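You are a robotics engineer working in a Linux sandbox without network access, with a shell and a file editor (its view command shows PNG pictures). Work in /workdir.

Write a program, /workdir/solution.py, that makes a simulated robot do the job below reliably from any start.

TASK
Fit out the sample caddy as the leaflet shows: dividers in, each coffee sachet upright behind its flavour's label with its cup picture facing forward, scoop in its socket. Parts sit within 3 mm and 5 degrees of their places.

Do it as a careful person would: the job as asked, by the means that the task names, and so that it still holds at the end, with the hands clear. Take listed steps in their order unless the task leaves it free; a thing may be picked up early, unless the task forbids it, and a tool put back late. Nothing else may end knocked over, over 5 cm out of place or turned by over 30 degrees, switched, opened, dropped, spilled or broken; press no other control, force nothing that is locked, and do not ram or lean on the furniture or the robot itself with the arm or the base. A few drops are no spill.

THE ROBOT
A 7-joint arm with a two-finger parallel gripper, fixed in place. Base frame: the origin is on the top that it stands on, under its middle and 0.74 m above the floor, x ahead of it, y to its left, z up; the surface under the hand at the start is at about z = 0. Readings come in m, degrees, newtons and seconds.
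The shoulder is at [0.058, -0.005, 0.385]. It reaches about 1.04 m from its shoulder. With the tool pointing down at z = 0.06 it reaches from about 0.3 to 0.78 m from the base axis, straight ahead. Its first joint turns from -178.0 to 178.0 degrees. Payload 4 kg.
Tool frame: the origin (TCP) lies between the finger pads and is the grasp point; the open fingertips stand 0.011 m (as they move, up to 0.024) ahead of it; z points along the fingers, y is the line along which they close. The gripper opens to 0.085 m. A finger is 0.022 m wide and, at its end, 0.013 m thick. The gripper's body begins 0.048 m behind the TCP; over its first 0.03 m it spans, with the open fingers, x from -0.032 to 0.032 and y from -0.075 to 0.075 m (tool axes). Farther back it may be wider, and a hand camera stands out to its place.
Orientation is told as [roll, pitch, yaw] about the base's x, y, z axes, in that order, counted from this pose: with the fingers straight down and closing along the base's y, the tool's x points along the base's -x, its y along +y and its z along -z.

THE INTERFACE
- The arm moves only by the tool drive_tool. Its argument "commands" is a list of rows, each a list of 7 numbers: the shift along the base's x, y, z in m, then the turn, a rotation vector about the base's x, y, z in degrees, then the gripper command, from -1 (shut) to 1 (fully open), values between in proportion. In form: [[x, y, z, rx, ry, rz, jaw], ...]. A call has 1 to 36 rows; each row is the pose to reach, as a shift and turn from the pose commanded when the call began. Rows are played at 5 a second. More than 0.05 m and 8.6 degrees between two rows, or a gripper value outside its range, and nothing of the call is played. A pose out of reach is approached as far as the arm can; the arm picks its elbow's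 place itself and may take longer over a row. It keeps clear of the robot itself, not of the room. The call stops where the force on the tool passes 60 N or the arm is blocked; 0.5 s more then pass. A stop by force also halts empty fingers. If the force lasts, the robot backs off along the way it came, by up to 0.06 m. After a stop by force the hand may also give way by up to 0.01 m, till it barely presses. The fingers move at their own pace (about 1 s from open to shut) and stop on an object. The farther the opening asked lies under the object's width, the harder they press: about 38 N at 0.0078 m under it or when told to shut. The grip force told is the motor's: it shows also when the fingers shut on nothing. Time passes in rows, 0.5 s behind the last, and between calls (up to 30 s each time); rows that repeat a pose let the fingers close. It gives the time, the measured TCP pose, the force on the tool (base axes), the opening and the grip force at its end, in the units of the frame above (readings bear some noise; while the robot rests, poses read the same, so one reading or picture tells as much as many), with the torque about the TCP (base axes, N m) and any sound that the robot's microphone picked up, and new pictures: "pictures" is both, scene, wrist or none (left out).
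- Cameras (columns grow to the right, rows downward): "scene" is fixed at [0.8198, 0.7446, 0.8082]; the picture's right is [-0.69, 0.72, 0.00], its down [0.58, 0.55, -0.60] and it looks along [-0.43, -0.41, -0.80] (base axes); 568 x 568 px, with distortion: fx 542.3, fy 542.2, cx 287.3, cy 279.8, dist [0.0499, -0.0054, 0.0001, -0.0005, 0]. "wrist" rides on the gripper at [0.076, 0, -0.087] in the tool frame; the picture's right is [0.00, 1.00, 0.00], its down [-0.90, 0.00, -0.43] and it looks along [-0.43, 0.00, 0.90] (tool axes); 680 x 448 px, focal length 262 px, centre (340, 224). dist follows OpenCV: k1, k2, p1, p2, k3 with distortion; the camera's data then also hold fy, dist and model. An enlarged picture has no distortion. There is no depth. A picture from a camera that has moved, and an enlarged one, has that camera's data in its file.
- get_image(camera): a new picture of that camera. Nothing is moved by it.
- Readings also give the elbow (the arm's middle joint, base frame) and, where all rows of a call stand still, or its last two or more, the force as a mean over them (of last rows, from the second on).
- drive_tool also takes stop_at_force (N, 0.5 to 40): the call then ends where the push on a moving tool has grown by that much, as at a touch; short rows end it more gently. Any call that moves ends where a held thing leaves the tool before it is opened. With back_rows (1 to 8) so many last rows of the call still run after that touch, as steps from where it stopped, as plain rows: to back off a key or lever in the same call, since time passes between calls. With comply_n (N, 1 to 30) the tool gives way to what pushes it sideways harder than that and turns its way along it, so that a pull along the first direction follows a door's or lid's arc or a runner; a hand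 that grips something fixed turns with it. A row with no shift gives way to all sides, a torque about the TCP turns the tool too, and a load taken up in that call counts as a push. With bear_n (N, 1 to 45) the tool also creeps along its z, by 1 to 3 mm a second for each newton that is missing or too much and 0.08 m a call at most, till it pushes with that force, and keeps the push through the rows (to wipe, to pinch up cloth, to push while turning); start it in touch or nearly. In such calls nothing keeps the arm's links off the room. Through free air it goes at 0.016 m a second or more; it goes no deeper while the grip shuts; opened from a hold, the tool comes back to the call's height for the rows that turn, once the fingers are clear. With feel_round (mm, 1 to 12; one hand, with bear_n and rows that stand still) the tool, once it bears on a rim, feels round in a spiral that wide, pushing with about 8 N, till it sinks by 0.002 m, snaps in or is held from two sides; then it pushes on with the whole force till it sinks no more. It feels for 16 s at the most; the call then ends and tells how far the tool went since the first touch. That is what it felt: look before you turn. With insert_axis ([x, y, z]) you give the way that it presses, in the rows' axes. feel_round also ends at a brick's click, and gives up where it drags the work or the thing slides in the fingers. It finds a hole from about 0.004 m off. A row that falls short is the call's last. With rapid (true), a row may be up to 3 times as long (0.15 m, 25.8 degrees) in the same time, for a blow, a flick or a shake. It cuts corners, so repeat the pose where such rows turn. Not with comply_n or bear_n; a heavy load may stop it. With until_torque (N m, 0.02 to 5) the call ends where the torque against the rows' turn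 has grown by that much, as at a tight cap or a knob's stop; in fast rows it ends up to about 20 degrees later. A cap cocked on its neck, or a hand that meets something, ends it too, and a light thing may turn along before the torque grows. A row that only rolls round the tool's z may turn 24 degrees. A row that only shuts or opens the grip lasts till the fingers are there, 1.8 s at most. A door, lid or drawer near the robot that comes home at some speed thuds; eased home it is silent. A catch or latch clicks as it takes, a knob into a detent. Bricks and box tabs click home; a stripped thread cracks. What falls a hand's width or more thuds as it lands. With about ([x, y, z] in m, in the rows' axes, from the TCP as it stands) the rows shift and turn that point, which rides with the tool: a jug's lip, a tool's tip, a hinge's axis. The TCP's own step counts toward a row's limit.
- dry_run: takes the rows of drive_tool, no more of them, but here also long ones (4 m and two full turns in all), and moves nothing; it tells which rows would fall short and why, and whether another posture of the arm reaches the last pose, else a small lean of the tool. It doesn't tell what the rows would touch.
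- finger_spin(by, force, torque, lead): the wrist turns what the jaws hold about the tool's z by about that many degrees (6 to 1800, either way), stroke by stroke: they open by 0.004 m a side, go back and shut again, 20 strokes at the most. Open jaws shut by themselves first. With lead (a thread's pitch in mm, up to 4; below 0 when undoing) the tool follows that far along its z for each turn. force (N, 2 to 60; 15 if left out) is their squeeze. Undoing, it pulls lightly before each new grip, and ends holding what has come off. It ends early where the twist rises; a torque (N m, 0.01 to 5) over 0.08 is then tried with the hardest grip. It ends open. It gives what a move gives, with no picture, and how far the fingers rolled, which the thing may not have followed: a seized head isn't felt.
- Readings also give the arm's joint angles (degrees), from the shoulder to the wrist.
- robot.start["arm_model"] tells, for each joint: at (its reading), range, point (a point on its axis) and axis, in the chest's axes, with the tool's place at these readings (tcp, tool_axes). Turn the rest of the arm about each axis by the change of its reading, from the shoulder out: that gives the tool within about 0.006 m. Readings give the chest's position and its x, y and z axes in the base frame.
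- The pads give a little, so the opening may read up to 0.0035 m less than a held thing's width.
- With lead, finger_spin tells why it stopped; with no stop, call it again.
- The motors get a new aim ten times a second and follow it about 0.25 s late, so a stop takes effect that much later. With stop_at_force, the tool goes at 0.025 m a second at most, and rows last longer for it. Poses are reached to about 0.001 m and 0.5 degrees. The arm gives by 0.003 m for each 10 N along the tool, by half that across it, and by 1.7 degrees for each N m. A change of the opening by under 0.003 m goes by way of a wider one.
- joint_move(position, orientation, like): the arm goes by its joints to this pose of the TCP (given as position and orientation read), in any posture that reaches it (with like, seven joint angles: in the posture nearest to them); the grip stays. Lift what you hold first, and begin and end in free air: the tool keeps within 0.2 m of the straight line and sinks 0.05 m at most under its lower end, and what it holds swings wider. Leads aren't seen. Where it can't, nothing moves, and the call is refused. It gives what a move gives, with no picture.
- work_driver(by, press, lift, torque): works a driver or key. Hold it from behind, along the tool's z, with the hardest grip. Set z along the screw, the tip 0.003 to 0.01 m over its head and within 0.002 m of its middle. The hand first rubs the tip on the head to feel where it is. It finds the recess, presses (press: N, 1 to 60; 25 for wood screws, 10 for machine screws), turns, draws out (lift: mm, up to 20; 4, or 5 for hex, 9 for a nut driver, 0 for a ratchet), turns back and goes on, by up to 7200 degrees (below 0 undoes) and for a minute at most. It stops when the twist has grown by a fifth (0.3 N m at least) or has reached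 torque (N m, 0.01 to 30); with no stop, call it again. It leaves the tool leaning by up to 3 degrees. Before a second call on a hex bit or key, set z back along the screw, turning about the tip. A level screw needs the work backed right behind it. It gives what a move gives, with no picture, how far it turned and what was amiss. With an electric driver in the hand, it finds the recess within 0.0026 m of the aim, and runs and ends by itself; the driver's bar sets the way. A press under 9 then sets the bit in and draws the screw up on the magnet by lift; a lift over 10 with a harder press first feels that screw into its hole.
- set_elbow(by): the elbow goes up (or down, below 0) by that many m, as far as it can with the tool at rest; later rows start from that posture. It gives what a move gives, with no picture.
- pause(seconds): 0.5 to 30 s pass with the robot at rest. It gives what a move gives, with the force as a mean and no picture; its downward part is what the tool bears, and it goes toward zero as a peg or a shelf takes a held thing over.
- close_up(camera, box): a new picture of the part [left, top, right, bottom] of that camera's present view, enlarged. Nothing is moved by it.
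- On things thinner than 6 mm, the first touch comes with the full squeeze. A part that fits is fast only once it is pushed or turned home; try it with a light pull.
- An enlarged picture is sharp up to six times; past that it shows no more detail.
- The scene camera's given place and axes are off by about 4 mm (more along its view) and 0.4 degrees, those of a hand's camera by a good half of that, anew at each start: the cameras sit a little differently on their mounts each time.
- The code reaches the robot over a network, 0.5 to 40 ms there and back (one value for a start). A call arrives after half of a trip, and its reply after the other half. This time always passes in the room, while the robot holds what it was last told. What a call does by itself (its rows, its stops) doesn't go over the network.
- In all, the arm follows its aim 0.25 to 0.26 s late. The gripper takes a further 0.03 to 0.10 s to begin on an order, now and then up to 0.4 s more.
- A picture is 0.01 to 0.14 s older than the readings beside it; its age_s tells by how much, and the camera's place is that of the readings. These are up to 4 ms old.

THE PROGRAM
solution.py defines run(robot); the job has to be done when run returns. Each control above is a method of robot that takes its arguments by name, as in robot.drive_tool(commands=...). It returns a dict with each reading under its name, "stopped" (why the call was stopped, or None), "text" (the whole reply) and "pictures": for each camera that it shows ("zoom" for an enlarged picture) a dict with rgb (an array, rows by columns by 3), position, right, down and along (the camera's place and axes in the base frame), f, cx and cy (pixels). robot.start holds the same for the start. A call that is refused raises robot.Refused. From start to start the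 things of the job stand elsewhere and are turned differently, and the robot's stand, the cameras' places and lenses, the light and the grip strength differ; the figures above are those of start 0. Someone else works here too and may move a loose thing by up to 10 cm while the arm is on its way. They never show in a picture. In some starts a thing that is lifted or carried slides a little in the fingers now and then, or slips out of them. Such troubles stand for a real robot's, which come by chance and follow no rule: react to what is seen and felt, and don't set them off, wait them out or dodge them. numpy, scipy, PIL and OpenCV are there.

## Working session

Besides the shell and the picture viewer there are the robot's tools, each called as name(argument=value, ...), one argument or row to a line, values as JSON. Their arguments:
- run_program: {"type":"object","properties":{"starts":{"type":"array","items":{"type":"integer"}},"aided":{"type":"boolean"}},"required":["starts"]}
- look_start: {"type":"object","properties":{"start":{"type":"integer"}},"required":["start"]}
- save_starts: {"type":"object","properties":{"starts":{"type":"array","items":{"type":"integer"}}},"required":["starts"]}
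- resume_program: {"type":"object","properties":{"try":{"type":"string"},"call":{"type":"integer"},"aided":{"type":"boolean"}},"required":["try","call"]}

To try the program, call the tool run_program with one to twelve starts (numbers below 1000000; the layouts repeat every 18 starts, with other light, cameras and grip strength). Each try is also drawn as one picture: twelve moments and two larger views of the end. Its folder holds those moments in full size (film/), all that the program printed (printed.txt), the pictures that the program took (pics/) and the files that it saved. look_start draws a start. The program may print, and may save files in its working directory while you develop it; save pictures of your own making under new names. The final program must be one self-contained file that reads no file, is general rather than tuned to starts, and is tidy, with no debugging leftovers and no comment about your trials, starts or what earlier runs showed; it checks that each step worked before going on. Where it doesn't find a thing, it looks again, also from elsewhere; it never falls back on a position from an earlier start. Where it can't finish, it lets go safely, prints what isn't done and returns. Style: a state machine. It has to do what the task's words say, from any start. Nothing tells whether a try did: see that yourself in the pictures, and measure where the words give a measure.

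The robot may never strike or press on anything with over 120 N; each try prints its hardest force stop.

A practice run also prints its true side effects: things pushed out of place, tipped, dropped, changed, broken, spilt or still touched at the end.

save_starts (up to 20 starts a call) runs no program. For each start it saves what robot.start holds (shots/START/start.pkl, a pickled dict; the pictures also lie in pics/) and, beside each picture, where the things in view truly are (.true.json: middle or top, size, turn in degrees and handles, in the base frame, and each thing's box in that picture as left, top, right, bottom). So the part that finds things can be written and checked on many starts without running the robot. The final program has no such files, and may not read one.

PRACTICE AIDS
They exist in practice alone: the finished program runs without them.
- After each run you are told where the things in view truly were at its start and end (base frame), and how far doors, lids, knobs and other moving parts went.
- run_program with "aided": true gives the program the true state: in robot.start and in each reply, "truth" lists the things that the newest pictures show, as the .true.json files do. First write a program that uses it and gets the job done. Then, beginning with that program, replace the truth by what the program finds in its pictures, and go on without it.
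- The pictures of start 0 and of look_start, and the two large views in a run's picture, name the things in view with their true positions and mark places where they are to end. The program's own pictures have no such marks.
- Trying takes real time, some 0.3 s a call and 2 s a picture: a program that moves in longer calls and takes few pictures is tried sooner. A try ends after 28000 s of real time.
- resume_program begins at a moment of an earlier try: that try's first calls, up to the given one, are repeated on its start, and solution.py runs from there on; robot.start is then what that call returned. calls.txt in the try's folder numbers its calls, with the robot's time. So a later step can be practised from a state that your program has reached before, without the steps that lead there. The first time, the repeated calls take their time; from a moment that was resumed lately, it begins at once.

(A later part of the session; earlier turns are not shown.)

```bash
cd /workdir && cat src/i_task.py
```

```text
# ---------------------------------------------------------------------------- the job

class State(Enum):
    LOCATE = auto()         # find the board
    SURVEY = auto()         # look over the whole board
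    MEASURE = auto()        # measure the caddy and read its labels
    TAKE_STOCK = auto()     # find the parts that aren't in yet
    CHOOSE = auto()         # pick the next step and a part for it
    AIM = auto()            # look at that part closely
    GRASP = auto()
    CARRY = auto()
    LOOK_BELOW = auto()     # see where a part has gone that slipped out
    INSERT = auto()
    ADJUST = auto()         # shift a part that stands a little beside its seat
    RELEASE = auto()
    PRESS = auto()          # press a divider home
    CHECK = auto()          # see that the part sits where it should
    PUT_BACK = auto()
    LEAVE = auto()
    DONE = auto()


SURVEY_EYES = ((-320, 70), (-320, -110), (-130, -140), (130, -140), (320, -110), (320, 70), (130, 120), (-130, 120))
NUDGES = [side * step for step in (1.5 * Y, 2.5 * X, 5 * X, 3 * Y, 7.5 * X, 10 * X) for side in (1, -1)]
MAX_SURVEYS, MAX_TRIES = 16, 12


class Fitter:
    """The state machine. Each state is a method that returns the next state."""

    def __init__(self, robot):
        self.robot, self.arm = robot, Arm(robot)
        self.board = self.mat = self.caddy = self.job = self.plan = None
        self.hold = None            # the tool's pose in the frame of the held part
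        self.mount, self.gain = np.eye(4), np.ones(3)
        self.jobs, self.loose, self.racks, self.views = [], [], [], []
        self.closeups = []          # pictures of a place where something has fallen
        self.patterns = {}          # the lettering of each kind of sachet
        self.surveys, self.fresh = 0, False

    def run(self):
        state = State.LOCATE
        while state is not State.DONE:
            try:
                state = getattr(self, state.name.lower())()
            except self.robot.Refused:
                state = State.DONE if state is State.LEAVE else State.LEAVE
        if not self.jobs:
            print("Not done: the caddy and its labels weren't found.")
        for job in self.jobs:
            if not job.done:
                print(f"Not done: {job.kind.name} in the {job.where}.")

    # ---- helpers

    def seated(self):
        return [Part(job.kind, self.caddy @ job.seat) for job in self.jobs if job.done]

    def room(self, without=None):
        parts = [part for part in self.loose + self.seated() if part is not without]
        return Room(self.board, self.mat, self.caddy, parts)

    def in_caddy(self, T):
        return distance_to(CADDY_SOLID, self.caddy, spot(T)) < 0

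    def holding(self):
        return self.hold is not None and self.arm.width > 0.3 * self.plan.width

    def travel(self, goal):
        """Go to a tool pose over whatever is in the way."""
        arm, points = self.arm, hand_points(max(self.arm.opening, self.arm.width))
        if self.hold is not None:
            points = np.vstack([points, apply(inverse(self.hold), self.plan.part.kind.body)])
        if arm.follow(journey(arm, self.room(), goal, points)) and arm.joints[5] > 0:
            return True
        if arm.stopped:
            return False
        return arm.unwind(goal) and arm.follow(journey(arm, self.room(), goal, points))

    def picture(self):
        view = self.arm.picture()
        view.place(self.mount)
        view.balance(self.gain)
        return view

    def look(self, eyes, subject, **options):
        self.travel(viewpoint(self.arm, self.room(), eyes, subject, **options))
        return self.picture()

    def look_at(self, kind, T, sides):
        """A picture from a little in front of a standing part (-1) or behind it (1)."""
        top = apply(T, grid([-kind.length / 2, kind.length / 2], [0], [kind.height]))
        height = 115 + max(kind.length, 70) / 2
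        return self.look([top.mean(axis=0) + height * (Z + 0.3 * side * T[:3, 1]) for side in sides], top)

    def look_about(self, points):
        """Pictures of these points from four sides, which the next survey uses too."""
        sides = turned(Z, heading(self.board[:3, 0]) + np.arange(0, 360, 90))[:, :3, 0]
        eyes = points.mean(axis=0) + (160 + np.ptp(points, axis=0).max() / 2) * (Z + 0.35 * sides)
        self.closeups = [self.look([eye], points) for eye in eyes]

    def rim_views(self, views, parts=()):
        """The views without the parts that may hide the caddy's rim."""
        lumps = [lump for part in [*self.seated(), *parts] if part.kind.height > RIM + 10 for lump in part.lumps()]
        return [view.without(lump + 0.1 * (lump - lump.mean(axis=0)) for lump in lumps) for view in views]

    def caddy_in(self, view, parts=()):
        """The caddy's pose as this picture has it: the arm's readings drift a little from place to place."""
        caddy, _, agreeing = fit_rim(self.caddy, self.mount, self.rim_views([view], parts), False)
        return caddy if agreeing > 25 and norm(spot(caddy) - spot(self.caddy)) < 5 else self.caddy

    def back_off(self, by=35):
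        self.arm.move(self.arm.mean @ pose(-by * Z), 15)

    def let_go(self):
        """Open the fingers a little and draw them back."""
        self.hold = None
        self.arm.grip(min(max(self.arm.opening, self.arm.width + 10), 85))
        self.back_off(40)

    # ---- finding

    def set_board(self, board):
        """Take this as the board's pose, turned to face the way that the caddy does."""
        front = board if self.caddy is None else self.caddy
        self.board = board @ turned(Z, 180 * (board[:3, 1] @ front[:3, 1] < 0))

    def locate(self):
        for bearing in (45, 0, 90, -45, None):
            self.views.append(View(self.robot.get_image(camera="scene")["pictures"]["scene"]))
            board = find_board(self.views)
            if board is not None:
                self.set_board(board)
                return State.SURVEY
            if bearing is not None:
                self.arm.shift((380 - self.arm.at[2]) * Z)
                self.arm.move(tool_pose(spot(turned(Z, bearing), (480, 0, 380)), bearing, -20))
                self.views.append(self.picture())
        return State.LEAVE

    def survey(self):
        self.surveys += 1
        if self.surveys > MAX_SURVEYS:
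            return State.LEAVE
        self.arm.shift(max(200 - self.arm.at[2], 0) * Z)
        self.arm.opening = 85
        stops = np.array(SURVEY_EYES) * (1, 0.9, 0.8)[(self.surveys - 1) % 3]
        first = norm(apply(self.board, np.column_stack([stops, np.full(len(stops), 300)])) - self.arm.at).argmin()
        self.views, self.closeups = self.closeups, []
        self.views += [self.look([spot(self.board, (x, y, 335))], [spot(self.board, (0.85 * x, 0.25 * y, 60))])
                       for x, y in np.roll(stops, -first, axis=0)]
        return State.MEASURE

    def measure(self):
        self.gain = colour_gain(self.views, board_places(self.board, 10, -20))
        for view in self.views:
            view.balance(self.gain)
        value, board = fit_board(self.views)
        if value < 0.07:
            return State.LOCATE
        shift, caddy = norm(spot(board) - spot(self.board)), find_caddy(board, self.views)
        self.caddy = self.caddy if caddy is None else caddy
        self.racks = self.racks if shift < 5 else []
        self.set_board(board)
        if caddy is None or shift > 40:
            return State.SURVEY
        yaw = heading(caddy[:3, 0])
        rim = apply(caddy, grid([-100, 100], [0], [RIM]))
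        self.views += [self.look([spot(caddy, eye)], rim, yaws=yaw + np.array(turns)) for eye, turns in (
            ((-20, 0, 270), [0]), ((0, -130, 255), [-90, 90]), ((20, 0, 270), [180]))]
        self.caddy, self.mount, agreeing = fit_rim(caddy, self.mount, self.rim_views(self.views), not self.jobs)
        for view in self.views:
            view.place(self.mount)
        if not self.jobs:
            labels = read_labels(self.caddy, self.views[-2:-1])
            if labels is None or agreeing < 150:
                return State.SURVEY
            self.jobs = leaflet_steps(labels)
        return State.TAKE_STOCK

    def take_stock(self):
        wanted = Counter(job.kind for job in self.jobs if not job.done)
        doubted, known = self.job and self.job.kind, self.loose + self.racks[-1:]
        self.loose = find_loose(wanted, doubted, known, self.board, self.caddy, self.seated(), self.views)
        self.mat = open_mat(self.board, self.views, [part for part in self.loose if not upright(part.pose)])
        self.fresh = True
        return State.CHOOSE

    # ---- planning

    def stands(self, part, room):
        """Where a part can be stood for a new grip. A fallen long divider can be gripped only by its top and
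        its foot, so it is stood on end, leaning against the back of the caddy."""
        if part.kind is SCOOP:
            return self.caddy @ pose(SOCKET) @ turned(Z, np.arange(0, 360, 15))
        if part.kind in SACHETS:
            return room.places_for(self.arm, part.kind, np.eye(4))
        if upright(part.pose, 45):
            vacant = [rack.pose @ turned(Z, turn) for rack in self.racks for turn in (0, 180)
                      if rack.kind is part.kind and apart(rack, [other for other in self.loose if other is not part])]
            return np.reshape(vacant, (-1, 4, 4))
        return self.caddy @ ON_END if part.kind is LONG else []

    def beds(self, part, room):
        """Where a fallen part can be laid with space around it."""
        return room.places_for(self.arm, part.kind, max(part.kind.rests[1:], key=lambda T: T[2] @ part.pose[2]))

    def way(self, part, room, detours):
        """The first move of the best way to the present job's seat, or None. On a detour a part is
        stood up for a new grip, or first laid where there is space for that."""
        kind = part.kind
        seats = self.caddy @ self.job.seat @ turned(Z, [0, 180] if kind.reversible else [0])
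        for grasps in grips(part, True) if kind is SHORT else [pinches(kind)]:
            for plan in plans(self.arm, room, part, grasps, seats):
                return replace(plan, final=True)
        for stand in (True, False)[:min(detours, 2 - upright(part.pose))]:
            targets = self.stands(part, room) if stand else self.beds(part, room)
            for grasps in grips(part, stand):
                ways = (replace(plan, cost=plan.cost + onward.cost + 100)
                        for plan in plans(self.arm, room, part, grasps, targets)
                        if (onward := self.way(Part(kind, plan.target), room, 1 - stand)))
                if best := min(islice(ways, 8), key=lambda plan: plan.cost, default=None):
                    return best
        return None

    def due(self):
        """The steps that may come next. Among the sachets the order is free, and one that can't be done is left out."""
        jobs = [job for job in self.jobs if not job.done]
        sachets = [job for job in jobs if job.kind in SACHETS and job.tries < MAX_TRIES]
        others = [job for job in jobs if job.kind not in SACHETS][:1]
        return sachets if sachets and jobs[0].kind in SACHETS else [job for job in others if job.tries < MAX_TRIES]

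    def choose(self):
        """Fallen parts come first. Detours need the mat as it is now, so they are planned only on a fresh survey."""
        fallen = [part for part in self.loose if not upright(part.pose, 1) or self.in_caddy(part.pose)]
        for parts, detours in ((fallen, 2 * self.fresh), (self.loose, 0), (self.loose * self.fresh, 2)):
            for job in self.due():
                self.job = job
                ways = [self.way(part, self.room(part), detours) for part in parts if part.kind is job.kind]
                if any(ways):
                    self.plan = min(filter(None, ways), key=lambda plan: plan.cost)
                    job.tries += 1
                    return State.AIM
        for job in self.due():
            job.tries += 4 * self.fresh
        return State.SURVEY if self.due() else State.LEAVE

    def look_down_on(self, kind, T):
        """The pose of a standing part as seen from close by, or None."""
        views = []
        for sides in ((-1, 1), (1, -1)):
            views.append(self.look_at(kind, T, sides))
            found = settle(kind, T, views, 2)
            if quality(kind, found, views) > 0.4:
                if kind in SACHETS and unit(spot(inverse(found), views[-1].eye) - 80 * Z)[1] < -0.15:
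                    self.patterns[kind] = lettering(found, views[-1])
                return found
        return None

    def look_round(self, part):
        """The pose of a fallen part as seen from four sides, or None."""
        self.look_about(np.vstack(part.lumps()))
        views = [view.among(self.room(part).things) for view in self.closeups]
        fits = [fit_freely(part.kind, T, views) for T in part.pose @ part.kind.lookalikes]
        value, found = max(fits, key=lambda fit: fit[0])
        return found.pose if value > 0.6 else None

    def aim(self):
        part = self.plan.part
        self.arm.opening = self.plan.opening
        found = part.pose if upright(part.pose, 1) else self.look_round(part)
        if found is not None and upright(found, 1):
            found = self.look_down_on(part.kind, found)
        if found is None:
            return State.SURVEY
        part.pose = found
        self.plan = self.way(part, self.room(part), 2)
        return State.GRASP if self.plan else State.CHOOSE

    # ---- handling

    def grasp(self):
        arm, plan = self.arm, self.plan
        tool = plan.part.pose @ plan.grasp
        arm.opening, self.closeups = plan.opening, []
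        if not self.travel(tool @ pose(-35 * Z)):
            return State.SURVEY
        for back, step in ((8, 10), (0, 3)):
            if not arm.move(tool @ pose(-back * Z), step, stop_at_force=3):
                break
        if norm(arm.at - spot(tool)) > 5:
            self.back_off()
            return State.SURVEY
        error = inverse(tool) @ arm.pose
        arm.grip(0)
        if not max(0.3 * plan.width, plan.width - 5) < arm.width < plan.width + 4:
            arm.opening = plan.opening
            self.let_go()
            return State.SURVEY
        self.hold = plan.grasp @ pose(spot(error) * [1, 0, 1], turn_of(error) * Y)
        self.loose.remove(plan.part)
        if upright(plan.part.pose, 1) and not self.in_caddy(plan.part.pose):
            self.racks.append(plan.part)
        way = inverse(plan.part.pose) @ plan.target
        return State.ADJUST if norm(spot(way)) < 8 and norm(turn_of(way)) < 8 else State.CARRY

    def mouth(self):
        """How high the held part's foot is above its target when it enters the caddy or a rack."""
        if not self.in_caddy(self.plan.target):
            return RACK
        return SOCKET_TOP - FLOOR if self.job.kind is SCOOP else RIM - FLOOR if self.job.kind is LONG else LONG.height

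    def carry(self):
        if not self.arm.shift(40 * Z, 20, stop_at_force=15) and self.arm.force[2] < -8:
            self.let_go()
            return State.SURVEY
        above = moved(self.plan.target, (self.mouth() + 40) * Z) @ self.hold
        arrived = self.holding() and self.travel(above)
        if not self.holding():
            return State.LOOK_BELOW
        return State.INSERT if arrived else State.PUT_BACK

    def look_below(self):
        """The part has left the fingers: look at the place under the hand."""
        below = spot(self.arm.pose @ inverse(self.hold), self.plan.part.kind.middle) * [1, 1, 0]
        self.let_go()
        self.look_about(below + grid([-40, 40], [-40, 40], [45]))
        return State.SURVEY

    def height(self):
        """How high the held part is above its target."""
        return (self.arm.pose @ inverse(self.hold))[2, 3] - self.plan.target[2, 3]

    def line_up(self, target):
        """Bring the held part to this pose. The arm turns in coarse steps, so a long part may need a few goes."""
        goal = target @ self.hold
        self.arm.move(goal, 8, stop_at_force=3)
        for _ in range(5):
            if self.arm.stopped or abs(turn_of(self.arm.pose @ inverse(goal))[2]) * self.plan.part.kind.length < 35:
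                break
            self.arm.follow([goal @ turned(Z, 2), goal])

    def lower(self, foot, force, *legs):
        """Lower the held part toward this place of its foot, in legs of (height, step), till it touches."""
        for height, step in legs:
            shift = foot + height * Z - spot(self.arm.mean @ inverse(self.hold))
            if not self.arm.shift(shift, step, stop_at_force=force):
                break

    def feel_in(self, aim, top, mouth):
        """Lower the held part from the height top, giving way to the bevels that guide it. A part that meets
        the rim with one end would turn in the fingers: returns which end that is (-1 or 1), else 0."""
        arm, inside = self.arm, 0.7 * mouth
        self.lower(spot(aim), 1.5, (min(top - 4, mouth + 12), 8), (inside - 1, 1.5))
        while self.height() > inside:
            if not arm.shift(0.3 * arm.force * [1, 1, 0] - 1.3 * Z) or not self.holding():
                return 0
            tipping = (arm.torque + np.cross(arm.at - spot(arm.pose @ inverse(self.hold)), arm.force)) @ aim[:3, 1]
            if abs(tipping) > 140:
                return -np.sign(tipping)
            if arm.force[2] > 5:
                return 0
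        foot = spot(arm.mean @ inverse(self.hold)) * [1, 1, 0] + aim[2, 3] * Z
        self.lower(foot, 6 if self.job.kind is LONG else 3, (12, 8), (-4, 3))
        return 0

    def insert(self):
        target, mouth = self.plan.target, self.mouth()
        self.line_up(moved(target, (mouth + 27) * Z))
        if self.in_caddy(target):
            view = self.picture()
            if caddy_gone(self.caddy, self.rim_views([view])):
                return State.PUT_BACK
            target = self.caddy_in(view) @ inverse(self.caddy) @ target
        aim, top, nudges = target, mouth + 20, cycle(NUDGES)
        for _ in range(16):
            self.line_up(moved(aim, top * Z))
            end = self.feel_in(aim, top, mouth)
            if not self.holding():
                if not self.plan.final:
                    return State.LOOK_BELOW
                self.let_go()
                return State.CHECK
            if self.height() < (14 if self.job.kind is LONG else 0.55 * mouth):
                return State.RELEASE
            top = max(self.height() + 8, mouth + 12)
            self.arm.shift((top - self.height()) * Z, 8)
            if end:
                aim = target = aim @ pose(-2 * end * X)
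            else:
                aim = target @ pose(next(nudges))
        return State.PUT_BACK

    def adjust(self):
        self.arm.shift(5 * Z, 3)
        self.lower(spot(self.plan.target), 3, (5, 1), (-4, 3))
        return State.RELEASE

    def release(self):
        plan, proud = self.plan, self.height() > 3
        self.let_go()
        if plan.final:
            return State.PRESS if proud and plan.part.kind.reversible else State.CHECK
        part = Part(plan.part.kind, plan.target)
        self.loose.append(part)
        if plan.target is plan.part.pose:
            return State.SURVEY
        if abs(part.pose[2, 0]) > 0.9 and (onward := self.way(part, self.room(part), 0)):
            self.plan = onward      # on end it doesn't show against the caddy, but the grip will tell if it is there
            return State.GRASP
        return State.CHOOSE

    def press(self):
        """Press with the shut fingertips, which also tells whether the divider is home. If not, take it out."""
        arm, kind, seat = self.arm, self.job.kind, self.plan.target
        arm.grip(0)
        tool = seat @ self.plan.grasp
        tips = apply(tool, hand_points(0))
        tool = moved(tool, spot(seat, kind.height * Z) - tips[tips[:, 2] < tips[:, 2].min() + 0.5].mean(axis=0))
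        arm.move(moved(tool, 35 * Z), 10, stop_at_force=6)
        arm.move(moved(tool, -4 * Z), 5, stop_at_force=6)
        proud = arm.at[2] - tool[2, 3]
        arm.shift(25 * Z, 15)
        if proud > 4:
            part = Part(kind, moved(seat, proud * Z))
            for self.plan in plans(arm, self.room(), part, pinches(kind), self.stands(part, self.room())):
                self.loose.append(part)
                return State.GRASP
        return State.CHECK

    def check(self):
        job, seat = self.job, self.caddy @ self.job.seat
        self.arm.opening = 24
        for side in (-1, -1.6, 1):
            view = self.look_at(job.kind, seat, [side])
            seat = self.caddy_in(view, [Part(job.kind, seat)]) @ job.seat
            if (found := seen_at(job.kind, seat, [view])) is not None:
                break
        else:
            return State.SURVEY
        if job.kind in self.patterns and job.tries < MAX_TRIES:
            found = found @ pose(-spot(inverse(seat) @ found)[0] * X)
            part = Part(job.kind, found @ pose((offset_by_lettering(found, view, self.patterns[job.kind]) or 0) * X))
            if norm(spot(part.pose) - spot(seat)) > 2.2:
                for plan in plans(self.arm, self.room(), part, replace(pinches(job.kind), opening=14), seat[None]):
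                    self.plan, job.tries = replace(plan, final=True), job.tries + 3
                    self.loose.append(part)
                    return State.GRASP
        job.done, self.fresh = True, False
        return State.CHOOSE

    def put_back(self):
        """Bring the held part back to where it came from; if that fails too, set it down where it is."""
        plan = self.plan
        if plan.target is not plan.part.pose:
            plan.target, plan.final = plan.part.pose, False
            return State.CARRY
        self.set_down()
        return State.SURVEY

    def set_down(self):
        self.arm.shift((BOARD_TOP - self.arm.at[2]) * Z, 8, stop_at_force=3)
        self.let_go()

    def leave(self):
        if self.holding():
            self.set_down()
        self.arm.shift(max(260 - self.arm.at[2], 0) * Z)
        return State.DONE


def run(robot):
    Fitter(robot).run()
```

```bash
cd /workdir && cat src/h_plan.py
```

```text
# ---------------------------------------------------------------------------- planning

STAND = [((-110, -140, 0), (135, 225, 100)), ((-105, 120, 0), (-15, 210, 900)), ((5, -55, 0), (115, 55, 450))]


def hand_points(opening):
    """Points on the outside of the fingers, the gripper, the camera and the wrist."""
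    half, tip = opening / 2, tip_reach(opening)
    ring = turned(Z, np.arange(0, 360, 30))[:, :3, 0]
    finger = np.vstack([grid(span(-11, 11, 5.5), [half, half + 7], [tip]),
                        grid([-11, 0, 11], [half, half + 13], tip - np.array([6, 14, 22, 30])),
                        grid(span(-19, 19, 10), span(half + 4, half + 34, 10), [tip - 44]),
                        grid([-19, 19], [half + 19, half + 34], tip - np.array([53, 62]))])
    return np.vstack([finger, finger * [1, -1, 1], grid(span(-32, 32, 16), span(-75, 75, 13), [-48]),
                      grid([-32, 32], span(-75, 75, 19), [-63, -78]),
                      grid([58, 80, 100], [-22, 0, 22], [-120, -72]), grid([-68, 110], [-48, 0, 48], [-145, -185]),
                      *(48 * ring - back * Z for back in (105, 145, 210, 280, 350))])


class Room:
    """What is in the arm's way."""

    def __init__(self, board, mat=None, caddy=None, parts=()):
        self.board, self.mat = board, mat
        self.things = solids(parts)
        if caddy is not None:
            self.things.append((CADDY_WALLS, caddy))
        self.front_known = caddy is not None

    def clearance(self, poses, points):
        """For each pose, how near the points come to anything. The leaflet leans back behind the board,
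        and beside the board there may be things lying on the table."""
        if len(poses) > 300:
            return np.concatenate([self.clearance(half, points) for half in np.array_split(poses, 2)])
        points = apply(poses, points)
        x, y, z = np.moveaxis((points - spot(self.board)) @ self.board[:3, :3], -1, 0)
        back = y if self.front_known else abs(y)
        leaflet = np.maximum((170 + 0.55 * z - back) / 1.14, z - 275)
        beside = np.maximum(np.minimum(BOARD_HALF[0] + 60 - abs(x), BOARD_HALF[1] + 90 - abs(y)), z - 90)
        ground = np.clip(np.maximum(abs(x) - BOARD_HALF[0], abs(y) - BOARD_HALF[1]), z + 4, z + 4 + BOARD_TOP)
        gaps = np.min([leaflet, beside, ground, distance_to(STAND, np.eye(4), points)], axis=0)
        if self.mat is not None:
            cell = [np.int32(w / 2 + size / 2).clip(0, size - 1) for w, size in zip((x, y), self.mat.shape)]
            gaps = np.minimum(gaps, np.maximum(self.mat[cell[0], cell[1]], z - CLUTTER))
        for solid, T in self.things:
            near = (z < 250) & (norm(points - spot(T)) < 25 + norm(np.array(solid)).max())
            gaps[near] = np.minimum(gaps[near], distance_to(solid, T, points[near]))
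        return gaps.min(axis=-1)

    def places_for(self, arm, kind, rest):
        """Poses all round for a part that rests like this, on the widest stretches of bare mat in easy reach."""
        places = board_places(self.board, 10, -50)
        x, y = np.int32((apply(inverse(self.board), places)[:, :2] + BOARD_HALF) / 2).T
        width = np.min([self.mat[x, y], *(distance_to(*thing, places + 9 * Z) for thing in self.things)], axis=0)
        ease = np.minimum(width, 70) - abs(norm(places - arm.shoulder) - 640) / 8
        rest = moved(rest, spot(rest, kind.middle) * [-1, -1, 0])
        middles = peaks(pose(places), ease + 100, 70, 4)
        poses = (middles[:, None] @ turned(Z, np.arange(0, 360, 30)) @ rest).reshape(-1, 4, 4)
        on_board = (abs(apply(inverse(self.board) @ poses, kind.body)[..., :2]) < BOARD_HALF - 15).all(axis=(1, 2))
        return poses[on_board & (self.clearance(moved(poses, 10 * Z), kind.body) > 8)]


@dataclass
class Grasps:
    """Ways to grip a part."""
    tools: np.ndarray       # the tool's poses in the part's frame
    costs: np.ndarray
    opening: float
    width: float


@dataclass
class Plan:
    """How to take a part and where to put it."""
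    part: Part
    grasp: np.ndarray
    opening: float
    width: float
    target: np.ndarray      # the part's pose at the end
    cost: float
    final: bool = False     # whether the target is its seat


def pinches(kind):
    """Grasps across the thickness, at the top of a standing part."""
    yaw, lean = grid([0, 180], span(-45, 45, 3)).T
    tools = tool_pose((0, 0, 0), yaw, lean)
    ahead, slant = tools[:, :3, 2], np.radians(abs(lean))[:, None]
    if kind is SCOOP:
        return Grasps(moved(tools, BOWL + 9 * Y - 8 * ahead), abs(lean) / 2, 36, 18)
    # A sachet is held by its flat seal only: the wedge below it would squeeze out.
    bite = (9.5 - 11 * np.sin(slant)) / np.cos(slant) if kind in SACHETS else 10
    tools = moved(tools, (kind.height - 8) * Z + (bite - tip_reach(0)) * ahead)
    return Grasps(tools, abs(lean) / 2, 24, min(kind.size[1], 4))


def spans(part, heights, skews, opening, width, frame=np.eye(4), graze=0):
    """Grasps across the width of a fallen part at these heights of it, with the fingertips well down beside it.
    Width and height are those of the given frame in the part."""
    T, tip = part.pose @ frame, tip_reach(width)
    up = np.sign(T[2, 1])
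    height, skew, yaw, lean, ground = grid(heights, skews, [-90, 90], span(-60, 60, 7.5), [0, BOARD_TOP]).T
    touch = np.outer(11 * np.clip(lean / 45, -1, 1), X) + tip * Z
    tools = pose(np.outer(height, Z), -90 * up * X) @ tool_pose((0, 0, 0), yaw + skew, lean) @ pose(-touch)
    lowest = (up * apply(tools, grid([-11, 11], [0], [tip]))[..., 1]).min(axis=1)
    depth = np.minimum(apply(T, np.outer(height, Z))[:, 2] - ground, 3 + part.kind.size[1] / 3)
    tools = frame @ moved(tools, np.outer(-up * (lowest + depth), Y))
    free = distance_to(part.kind.solid, np.eye(4), apply(tools, hand_points(width + 2))).min(axis=1) > -graze
    costs = abs(lean) / 4 + abs(skew) / 8 + abs(height - np.mean(heights)) / 8 + 3 * (9 - depth)
    return Grasps(tools[free & (depth > 1)], costs[free & (depth > 1)], opening, width)


def grips(part, standing_up):
    """The sets of grasps for a part, the surest first."""
    kind = part.kind
    if upright(part.pose):
        return [pinches(kind)]
    if kind is SCOOP:
        by_bowl = [] if standing_up else [spans(part, BOWL[2:], span(-40, 40, 10), 50, 36, graze=7)]
        return [spans(part, span(6, 60, 3), [0], 22, 10), pinches(kind), *by_bowl]
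    if kind is LONG:
        return [pinches(kind), spans(part, span(-75, 75, 15), [0], 72, 56, pose(kind.middle, 90 * Y))]
    return [pinches(kind), spans(part, (24, 34, 44), [0], 85, kind.length)]


def hardship(arm, room, tools, opening):
    """The cost of working at these tool poses: infinite where the arm can't, or where it would touch."""
    strain = np.max([arm.strain(T) for T in (tools, moved(tools, 70 * Z), tools @ pose(-35 * Z))], axis=0)
    cost = np.full(strain.shape, np.inf)
    able = (strain < 1) & (tools[..., 2, 2] < -0.45)
    if able.any():
        gap = np.min([room.clearance(tools[able] @ pose(-back * Z), hand_points(opening)) for back in (0, 18)], axis=0)
        cost[able] = np.where(gap > 0, 60 * strain[able] + 5 * np.maximum(4 - gap, 0), np.inf)
    return cost


def plans(arm, room, part, grasps, targets):
    """The best way to bring the part to each target that allows one, the cheapest first."""
    if not len(grasps.tools) or not len(targets):
        return []
    cost = grasps.costs + hardship(arm, room, part.pose @ grasps.tools, grasps.opening)
    tools, cost = grasps.tools[np.isfinite(cost)], cost[np.isfinite(cost)]
    if not len(tools):
        return []
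    puts = targets[:, None] @ tools
    rolls = [arm.posture(T, 0)[3] for T in (part.pose @ tools, puts)]
    drop = part.kind.drop * upright(targets[0])
    cost = cost + hardship(arm, room, moved(puts, drop * Z), min(grasps.width + 10, 85))
    cost += (abs(rolls[0] - arm.joints[6]) + abs(rolls[1] - rolls[0])) / 40
    found = [Plan(part, tools[costs.argmin()], grasps.opening, grasps.width, target, costs.min())
             for target, costs in zip(targets, cost) if costs.min() < np.inf]
    return sorted(found, key=lambda plan: plan.cost)


def viewpoint(arm, room, eyes, subject, yaws=range(0, 360, 15)):
    """An easy tool pose with the camera at or near one of the eyes, the first if it can be,
    and the subject in clear view."""
    options = grid(range(len(eyes)), [-40, 0, 40], [-40, 0, 40], [0, 30, 60], yaws, [-30, -20, -10, 0, 10])
    eye, offset, yaw, lean = options[:, 0].astype(int), options[:, 1:4], options[:, 4], options[:, 5]
    tools = tool_pose((0, 0, 0), yaw, lean)
    tools = moved(tools, np.asarray(eyes)[eye] + offset - spot(tools @ CAMERA))
    rays = apply(inverse(tools @ CAMERA), subject)
    across, down = np.degrees(np.arctan2(np.moveaxis(rays[..., :2], -1, 0), rays[..., 2]))
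    cost = np.mean((across / 15) ** 2 + ((down + 14) / 5) ** 2, axis=1) + norm(offset * [1, 1, 0.4]) / 3
    cost += 12 * eye + 100 * arm.strain(tools) + abs(arm.posture(tools, arm.swivel)[3] - arm.joints[6]) / 15
    best = np.argsort(cost)[:300]
    gap = room.clearance(tools[best], hand_points(arm.opening))
    return tools[best[np.argmin(cost[best] + 10 * np.maximum(15 - gap, 0))]]


def journey(arm, room, goal, points):
    """Poses from here to the goal: up, across as low as is clear, and down."""
    options = []
    for height in span(min(arm.at[2], goal[2, 3]), 400, 20):
        start, end = (moved(T, max(height - T[2, 3], 0) * Z) for T in (arm.pose, goal))
        across = arm.route(start, end)
        gap = room.clearance(np.concatenate([[start], arm.route(start, end, 15)]), points).min()
        legs = [arm.route(arm.pose, start), across, arm.route(end, goal)]
        options.append((min(gap, 12), -height, [T for leg, moves in zip(legs, (
            height > arm.at[2], True, height > goal[2, 3])) if moves for T in leg]))
        if gap >= 12:
            break
    return max(options, key=lambda option: option[:2])[2]
```

```bash
cd /workdir && cat src/g_find.py
```

```text
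# ---------------------------------------------------------------------------- finding things

WORKSPACE = grid(span(-300, 1000, 20), span(-1000, 1000, 20), [BOARD_TOP])


def upright(T, within=20):
    return angle_between(T[:3, 2], Z) < within


def search(look, tone, anchor, clear, places, views, turns):
    """Poses, and their scores, of a thing that stands on the mat with its anchor over one of the places.
    Only places are tried where the anchor has this tone and a ring of the radius clear hasn't."""
    rest = pose(np.multiply(anchor, [-1, -1, 0]))
    centre = spot(rest, anchor)
    ring = centre + clear * turned(Z, np.arange(0, 360, 45))[:, :3, 0]
    likely = np.subtract(*(score(marks(tone, at), pose(places), views, 4) for at in (centre, ring)))
    best = np.argsort(-likely)[:12000 // len(turns) + 400]
    poses = (pose(places[best])[:, None] @ turned(Z, turns) @ rest).reshape(-1, 4, 4)
    return poses, score(look[::2], poses, views, 5)


def board_places(board, step, margin):
    half = BOARD_HALF + margin
    return apply(board, grid(span(-half[0], half[0], step), span(-half[1], half[1], step), [0]))


def fit_board(views):
    """How surely the pictures show the mat, and its pose. It has to take in the green, and its edges have to show."""
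    def green(points, scale):
        return WORKSPACE[score(marks(MAT, points), pose(WORKSPACE), views, scale) > 0.2]

    def taken_in(poses):
        return np.array([np.all(abs(apply(T, seen)[:, :2]) < BOARD_HALF + 10, axis=1).sum() for T in inverse(poses)])

    seen, middles = green((0, 0, 0), 4), green(grid([-60, 0, 60], [-60, 0, 60], [0]), 30)
    poses = (pose(middles[::1 + len(middles) // 500])[:, None] @ turned(Z, np.arange(0, 180, 6))).reshape(-1, 4, 4)
    counts = taken_in(poses)
    if not counts.any():
        return 0, None
    poses = poses[counts > 0.85 * counts.max()]
    poses = np.array([refine(BOARD_LOOK, T, views, (12, 12, 0, 0, 0, 3), (16, 8, 4))
                      for T in peaks(poses, score(BOARD_LOOK, poses, views, 24, 0.6) + 1e-9, 40, 4)])
    values = score(BOARD_LOOK, poses, views, 6, 0.6) * (taken_in(poses) / counts.max()) ** 6
    return values.max(), poses[values.argmax()]


def find_board(views):
    """The pose of the mat, or None. The light isn't known yet, so several colour balances are tried."""
    found = [(0.07, None)]
    for reddest in (-0.08, -0.14, -0.2):
        for view in views:
            view.balance(colour_gain([view], WORKSPACE, reddest))
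        found.append(fit_board(views))
    return max(found, key=lambda pair: pair[0])[1]


def find_caddy(board, views):
    """The caddy's pose to a few mm, or None."""
    found = search(CADDY_LOOK, WOOD, (146, 0, SOCKET_TOP), 30, board_places(board, 4, 40), views, np.arange(0, 360, 3))
    found = [refine(CADDY_LOOK, T @ turned(Z, turn), views, (5, 5, 0, 0, 0, 3), (5, 3))
             for T in peaks(*found, 20, 3) for turn in (0, 180)]
    values = score(CADDY_LOOK, np.array(found).reshape(-1, 4, 4), views, 3) if found else np.zeros(1)
    return found[values.argmax()] if values.max() > 0.1 else None


def rim_edges(caddy, view, reach, slant):
    """Where the caddy's rim meets the mat in a view, at no more than this slant: points, pixels and normals."""
    points, out = apply(caddy, CADDY_RIM[:, :3]), CADDY_RIM[:, 3:6] @ caddy[:3, :3].T
    pixel, ahead, outer = (np.stack(view.pixels(points + step)[:2], -1) for step in (0, np.cross(Z, out), out))
    normal = unit(ahead - pixel)[:, ::-1] * [1, -1]
    normal *= np.sign(dot(normal, outer - pixel))[:, None]
    steps = span(-1, 1, 0.04) * (reach * np.median(norm(outer - pixel)) + 3)
    u, v = np.moveaxis(pixel[:, None] + steps[:, None] * normal[:, None], -1, 0)
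    redness = np.nan_to_num(view.colours(u, v) @ [1, -0.8, 0])
    fall = -gaussian_filter1d(redness, 0.8 / (steps[1] - steps[0]), axis=1, order=1)
    sharp = np.maximum(fall - 0.6 * fall.max(axis=1, keepdims=True), 0) + 1e-9
    pixel = pixel + normal * (sharp @ steps / sharp.sum(axis=1))[:, None]
    inner, outer = (view.likeness(tone, *(pixel + side * normal).T) for tone, side in ((WOOD, -2), (MAT, 2.5)))
    across = angle_between(view.eye - points, out) - 90
    clear = (inner > 0.5) & (outer > 0.5) & (across > 0) & (across < slant)
    return CADDY_RIM[clear, :3], pixel[clear], normal[clear]


def fit_rim(caddy, mount, views, free_mount):
    """Fit the caddy's pose to its rim in the pictures, and if asked the camera's place on the hand.
    Returns both and the number of rim points that agree."""
    doubt = np.array([3, 3, 1, *[1] * 3, *[0.1] * 3] if free_mount else [1, 1, 0.4])

    def poses(x):
        return caddy @ pose((*x[:2], 0), x[2] * Z), mount @ pose(x[3:6], x[6:]) if free_mount else mount

    def misfit(x):
        placed, mounted = poses(x)
        errors = [0.5 * x / doubt]
        for view, (points, pixel, normal) in zip(views, edges):
            u, v, _ = view.project(apply(inverse(view.told @ mounted) @ placed, points))
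            errors.append(dot(np.column_stack([u, v]) - pixel, normal))
        return np.concatenate(errors)

    x = np.zeros(len(doubt))
    for reach in (4, 2, 1):
        for view in views:
            view.place(poses(x)[1])
        edges = [rim_edges(poses(x)[0], view, reach, 90 if free_mount else 33) for view in views]
        x = least_squares(misfit, x, loss="cauchy", f_scale=0.3 * reach, max_nfev=20).x
    return *poses(x), np.count_nonzero(abs(misfit(x)[len(x):]) < 0.7)


def caddy_gone(caddy, views):
    """Whether the pictures show that the caddy's rim isn't there."""
    _, contrast, shown = np.ravel(evidence(CADDY_RIM, caddy[None], views, 3))
    return shown > 0.15 and contrast < 0.2


def read_labels(caddy, views):
    """The kind of sachet that belongs to each column, or None if the labels aren't clear."""
    def support(kind, x):
        label = marks(kind.tone, grid(x + span(-24, 24, 6), [-44.3], [22, 30, 38]), face=-Y)
        return score(label, caddy[None], views, 1)[0]

    table = np.array([[support(kind, x) for kind in SACHETS] for x in COLUMNS])
    order = table.argmax(axis=1)
    return [SACHETS[k] for k in order] if len(set(order)) == 3 and table.max(axis=1).min() > 0.15 else None


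def distance_to(solid, T, points):
    """Signed distance from the points to the boxes of a thing at the pose T."""
    local = (points - spot(T)) @ T[:3, :3]
    outside = [np.maximum(low - local, local - high) for low, high in solid]
    return np.min([norm(np.maximum(d, 0)) + np.minimum(d.max(axis=-1), 0) for d in outside], axis=0)


def find_standing(kind, places, views, taken, count):
    """The likeliest poses of standing parts of this kind, away from the things in taken."""
    anchor = (0, 0, kind.height - 6)
    turns = np.arange(0, 180 if kind.reversible else 360, min(700 // kind.length, 15))
    for solid, T in taken:
        places = places[distance_to(solid, T, places + 30 * Z) > 6]
    poses, values = search(kind.look, kind.tone, anchor, 45, places, views, turns)
    found, anchors = [], spot(poses, anchor)
    while len(found) < count and values.max() > 0.01:
        best = values.argmax()
        starts = poses[best] @ turned(Z, [0] if kind.reversible else [0, 180])
        found.append(max((settle(kind, T, views, 4) for T in starts), key=lambda T: quality(kind, T, views)))
        values[(distance_to(kind.solid, found[-1], anchors) < 12) | (norm(anchors - anchors[best]) < 12)] = 0
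    return found


def supported(kind, poses, taken):
    """Whether parts at these poses are above the table, and reach down to the racks or touch one of the things."""
    points = apply(poses, kind.whole[::4, :3])
    lowest = points[..., 2].min(axis=-1)
    gap = np.min([distance_to(solid, T, points).min(axis=-1) for solid, T in taken], axis=0)
    return (lowest > -8) & ((lowest < BOARD_TOP + CLUTTER) | (gap < 12))


def find_fallen(kind, board, views, taken):
    """Rough poses of a part that may lean or lie anyhow: many are tried, and the best are varied again and again."""
    places = (board_places(board, 6, 80)[:, None] + np.outer(span(-6, 140, 6), Z)).reshape(-1, 3)
    likely = score(marks(kind.tone, (0, 0, 0)), pose(places), views, 4, 1.5)
    places, likely = places[np.argsort(-likely)[:20000]], np.sort(likely)[::-1][:20000] ** 4 + 1e-12
    for solid, T in taken:
        likely[distance_to(solid, T, places) < 5] = 1e-12
    places = RANDOM.choice(places, 200000, p=likely / likely.sum())
    poses = pose(places, Rotation.random(len(places), RANDOM).as_rotvec(degrees=True)) @ pose(-np.array(kind.anchor))
    poses = poses[apply(poses, kind.whole[::12, :3])[..., 2].min(axis=1) > -8]
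    for scale, thinning, keep in ((8, 3, 3000), (6, 2, 1500), (5, 2, 1000), (4, 2, 1000)):
        values = score(kind.whole[::thinning], poses, views, scale, least_shown(kind))
        best = np.argsort(-values)[:4 * keep]
        best = best[np.argsort(~supported(kind, poses[best], taken), stable=True)[:keep]]
        kept, values = poses[best], values[best]
        steps = RANDOM.normal(size=(11, len(kept), 6)) * leeway(kind) * scale / 4
        poses = np.concatenate([kept, *displaced(kind.whole, kept, steps)])
    return (peaks(kept, values, 20, 4)[:, None] @ kind.lookalikes).reshape(-1, 4, 4)


def least_shown(kind):
    """How much of a fallen part's look has to show, summed over the views. One view alone tells no depth."""
    return 1.5 if kind.reversible else 0.9


def leeway(kind):
    return np.array([3, 3, 3, 5, 300 / max(kind.size), 300 / max(kind.size)])


def fit_freely(kind, T, views):
    """How surely the pictures show a part near T, however it leans, and that part. If it is about level on the mat,
    it is taken to rest there."""
    for reach, scales in ((1, (4, 2)), (0.3, (2, 1.5))):
        T = refine(kind.whole, T, views, reach * leeway(kind), scales)
    value = score(kind.whole, T[None], views, 2, least_shown(kind))[0] / kind.usual[0]
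    for rest in turned(Z, heading(T[:3, 0])) @ kind.rests:
        rest = moved(rest, (spot(T, kind.middle) - spot(rest, kind.middle)) * [1, 1, 0] + BOARD_TOP * Z)
        if norm(apply(rest, kind.body) - apply(T, kind.body)).max() < 4:
            return value, Part(kind, rest)
    return value, Part(kind, T)


def quality(kind, T, views):
    """How surely the pictures show this part at T."""
    return score(kind.look, T[None], views, 2)[0] / kind.usual[0]


def settle(kind, T, views, reach):
    """The pose near T that fits the pictures best, for a part that stands."""
    free = np.array((1, 1, 0, 0, 0, 100 / (max(kind.length, 50) - 20)))
    for spread, scales in ((reach, (4, 2)), (reach / 4, (2, 1))):
        T = refine(kind.look, T, views, spread * free * (max(kind.length / 40, 1), 1, 1, 1, 1, 1), scales)
    return polish(kind.look, T, views, free * (2.5, 1.5, 1.5, 1.5, 1.5, 1.5))


def seen_at(kind, seat, views):
    """The pose of such a part that the pictures show at this seat in the caddy, the right way round, or None."""
    near = seat @ pose(grid(span(-3, 3, 1.5), span(-3, 3, 0.6), [0]))
    right, wrong = (score(kind.crest, near @ turned(Z, turn), views, 1.5) for turn in (0, 180))
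    if right.max() > 0.45 * kind.usual[1] and (kind.reversible or right.max() > wrong.max()):
        return polish(kind.crest, near[right.argmax()], views, (2.5, 1.5, 0, 0, 0, 3))
    return None


def lettering(T, view):
    """The pattern of light and dark on the front of a sachet at T."""
    light = np.nan_to_num(view.colours(*view.pixels(apply(T, LETTERING))[:2]).sum(axis=-1))
    return unit(light - light.mean(axis=-1, keepdims=True))


def offset_by_lettering(T, view, pattern):
    """How far along its width a sachet stands from T, or None. Its side edges don't show against its like."""
    shifts = span(-7, 7, 0.25)
    match = lettering(T @ pose(grid(shifts, span(-0.6, 0.6, 0.3), [0])), view) @ pattern
    match = match.reshape(len(shifts), -1).max(axis=1)
    return shifts[match.argmax()] if match.max() > 0.6 else None


def apart(part, others):
    """Whether the part takes up a place of its own."""
    body = apply(part.pose, part.kind.body)
    return all(distance_to(other.kind.solid, other.pose, body).clip(-1, 4).mean() > 3.3 for other in others)


def surest(guesses, wanted):
    """The best of the rated parts: no more of a kind than wanted, and no two in one place."""
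    found = []
    for value, part in sorted(guesses, key=lambda guess: -guess[0]):
        room = wanted[part.kind] - sum(other.kind is part.kind for _, other in found)
        if value > 0.4 and room and apart(part, [other for _, other in found]):
            found.append((value, part))
    return found


def solids(parts):
    return [(part.kind.solid, part.pose) for part in parts]


def find_one(kind, hints, board, caddy, others, views):
    """One more part of this kind in any pose (a list of one, or empty), near the hinted poses or anywhere.
    A wooden part is first sought beside the caddy, whose own wood is easily taken for it."""
    taken, fits = [(CADDY_WALLS, caddy), *solids(others)], []
    seen = [view.among(taken) for view in views]
    beside = [view.without(apply(caddy, grid(*zip(*box))) for box in CADDY_SOLID) for view in seen]

    def fit(starts, pictures):
        for value, part in (fit_freely(kind, T, pictures) for T in starts):
            sunk = np.mean(distance_to(CADDY_SOLID, caddy, apply(part.pose, kind.body)) < 2)
            if apart(part, others) and supported(kind, part.pose, taken) and (kind in SACHETS or sunk < 0.5):
                fits.append((value, part))
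        return any(value > 0.9 for value, _ in fits)

    for pictures in [seen] if kind in SACHETS else [beside, seen]:
        if fit(hints, pictures) or fit(find_fallen(kind, board, pictures, taken), pictures):
            break
    return [part for value, part in surest(fits, Counter([kind])) if value > 0.55]


def find_loose(wanted, doubted, known, board, caddy, seated, views):
    """Parts of the wanted kinds (a Counter), starting with the places of the known ones.
    Those that aren't seen standing, and all of a doubted kind, are sought in any pose."""
    guesses = [Part(part.kind, settle(part.kind, part.pose, views, 2)) for part in known if upright(part.pose, 1)]
    guesses = [(quality(part.kind, part.pose, views), part) for part in guesses]
    for group in ([LONG], SACHETS, [SHORT], [SCOOP]):
        sure = [part for value, part in surest(guesses, wanted) if value > 0.65]
        for kind, count in (wanted - Counter(part.kind for part in sure)).items():
            if kind in group:
                guesses += [(quality(kind, T, views), Part(kind, T)) for T in find_standing(
                    kind, board_places(board, 3, 0), views, [(CADDY_SOLID, caddy), *solids(sure)], count + 2)]
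    standing = [part for _, part in surest(guesses, wanted)]
    found = [part for part in standing if part.kind is not doubted]
    if doubted is SCOOP:
        in_socket = max(caddy @ pose(SOCKET) @ turned(Z, np.arange(0, 360, 10)), key=lambda T: quality(SCOOP, T, views))
        found += [Part(SCOOP, in_socket)] * int(quality(SCOOP, in_socket, views) > 0.5)
    for kind in (wanted - Counter(part.kind for part in found)).elements():
        hints = [part.pose for part in standing + known if part.kind is kind and apart(part, found)]
        found += find_one(kind, hints, board, caddy, seated + found, views)
    return found


def open_mat(board, views, parts):
    """A map of the board in cells of 2 mm: the distance to whatever covers the mat, these parts aside."""
    places = board_places(board, 2, 0).reshape(-1, int(np.ceil(BOARD_HALF[1])) + 1, 3)
    seen = [np.nan_to_num(view.likeness(MAT, *view.pixels(places)[:2])) for view in views]
    known = np.ones(places.shape[:2], np.uint8)
    known[2:-2, 2:-2] = 0
    for corners in (lump for part in parts for lump in part.lumps()):
        cells = (apply(inverse(board), corners)[:, :2] + BOARD_HALF) / 2
        cv2.fillConvexPoly(known, cv2.convexHull(np.int32(cells[:, ::-1].round())), 1)
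    bare = (np.max(seen, axis=0) > 0.5) | cv2.dilate(known, np.ones((3, 3)))
    return 2 * cv2.distanceTransform(bare, cv2.DIST_L2, 5) - 1
```

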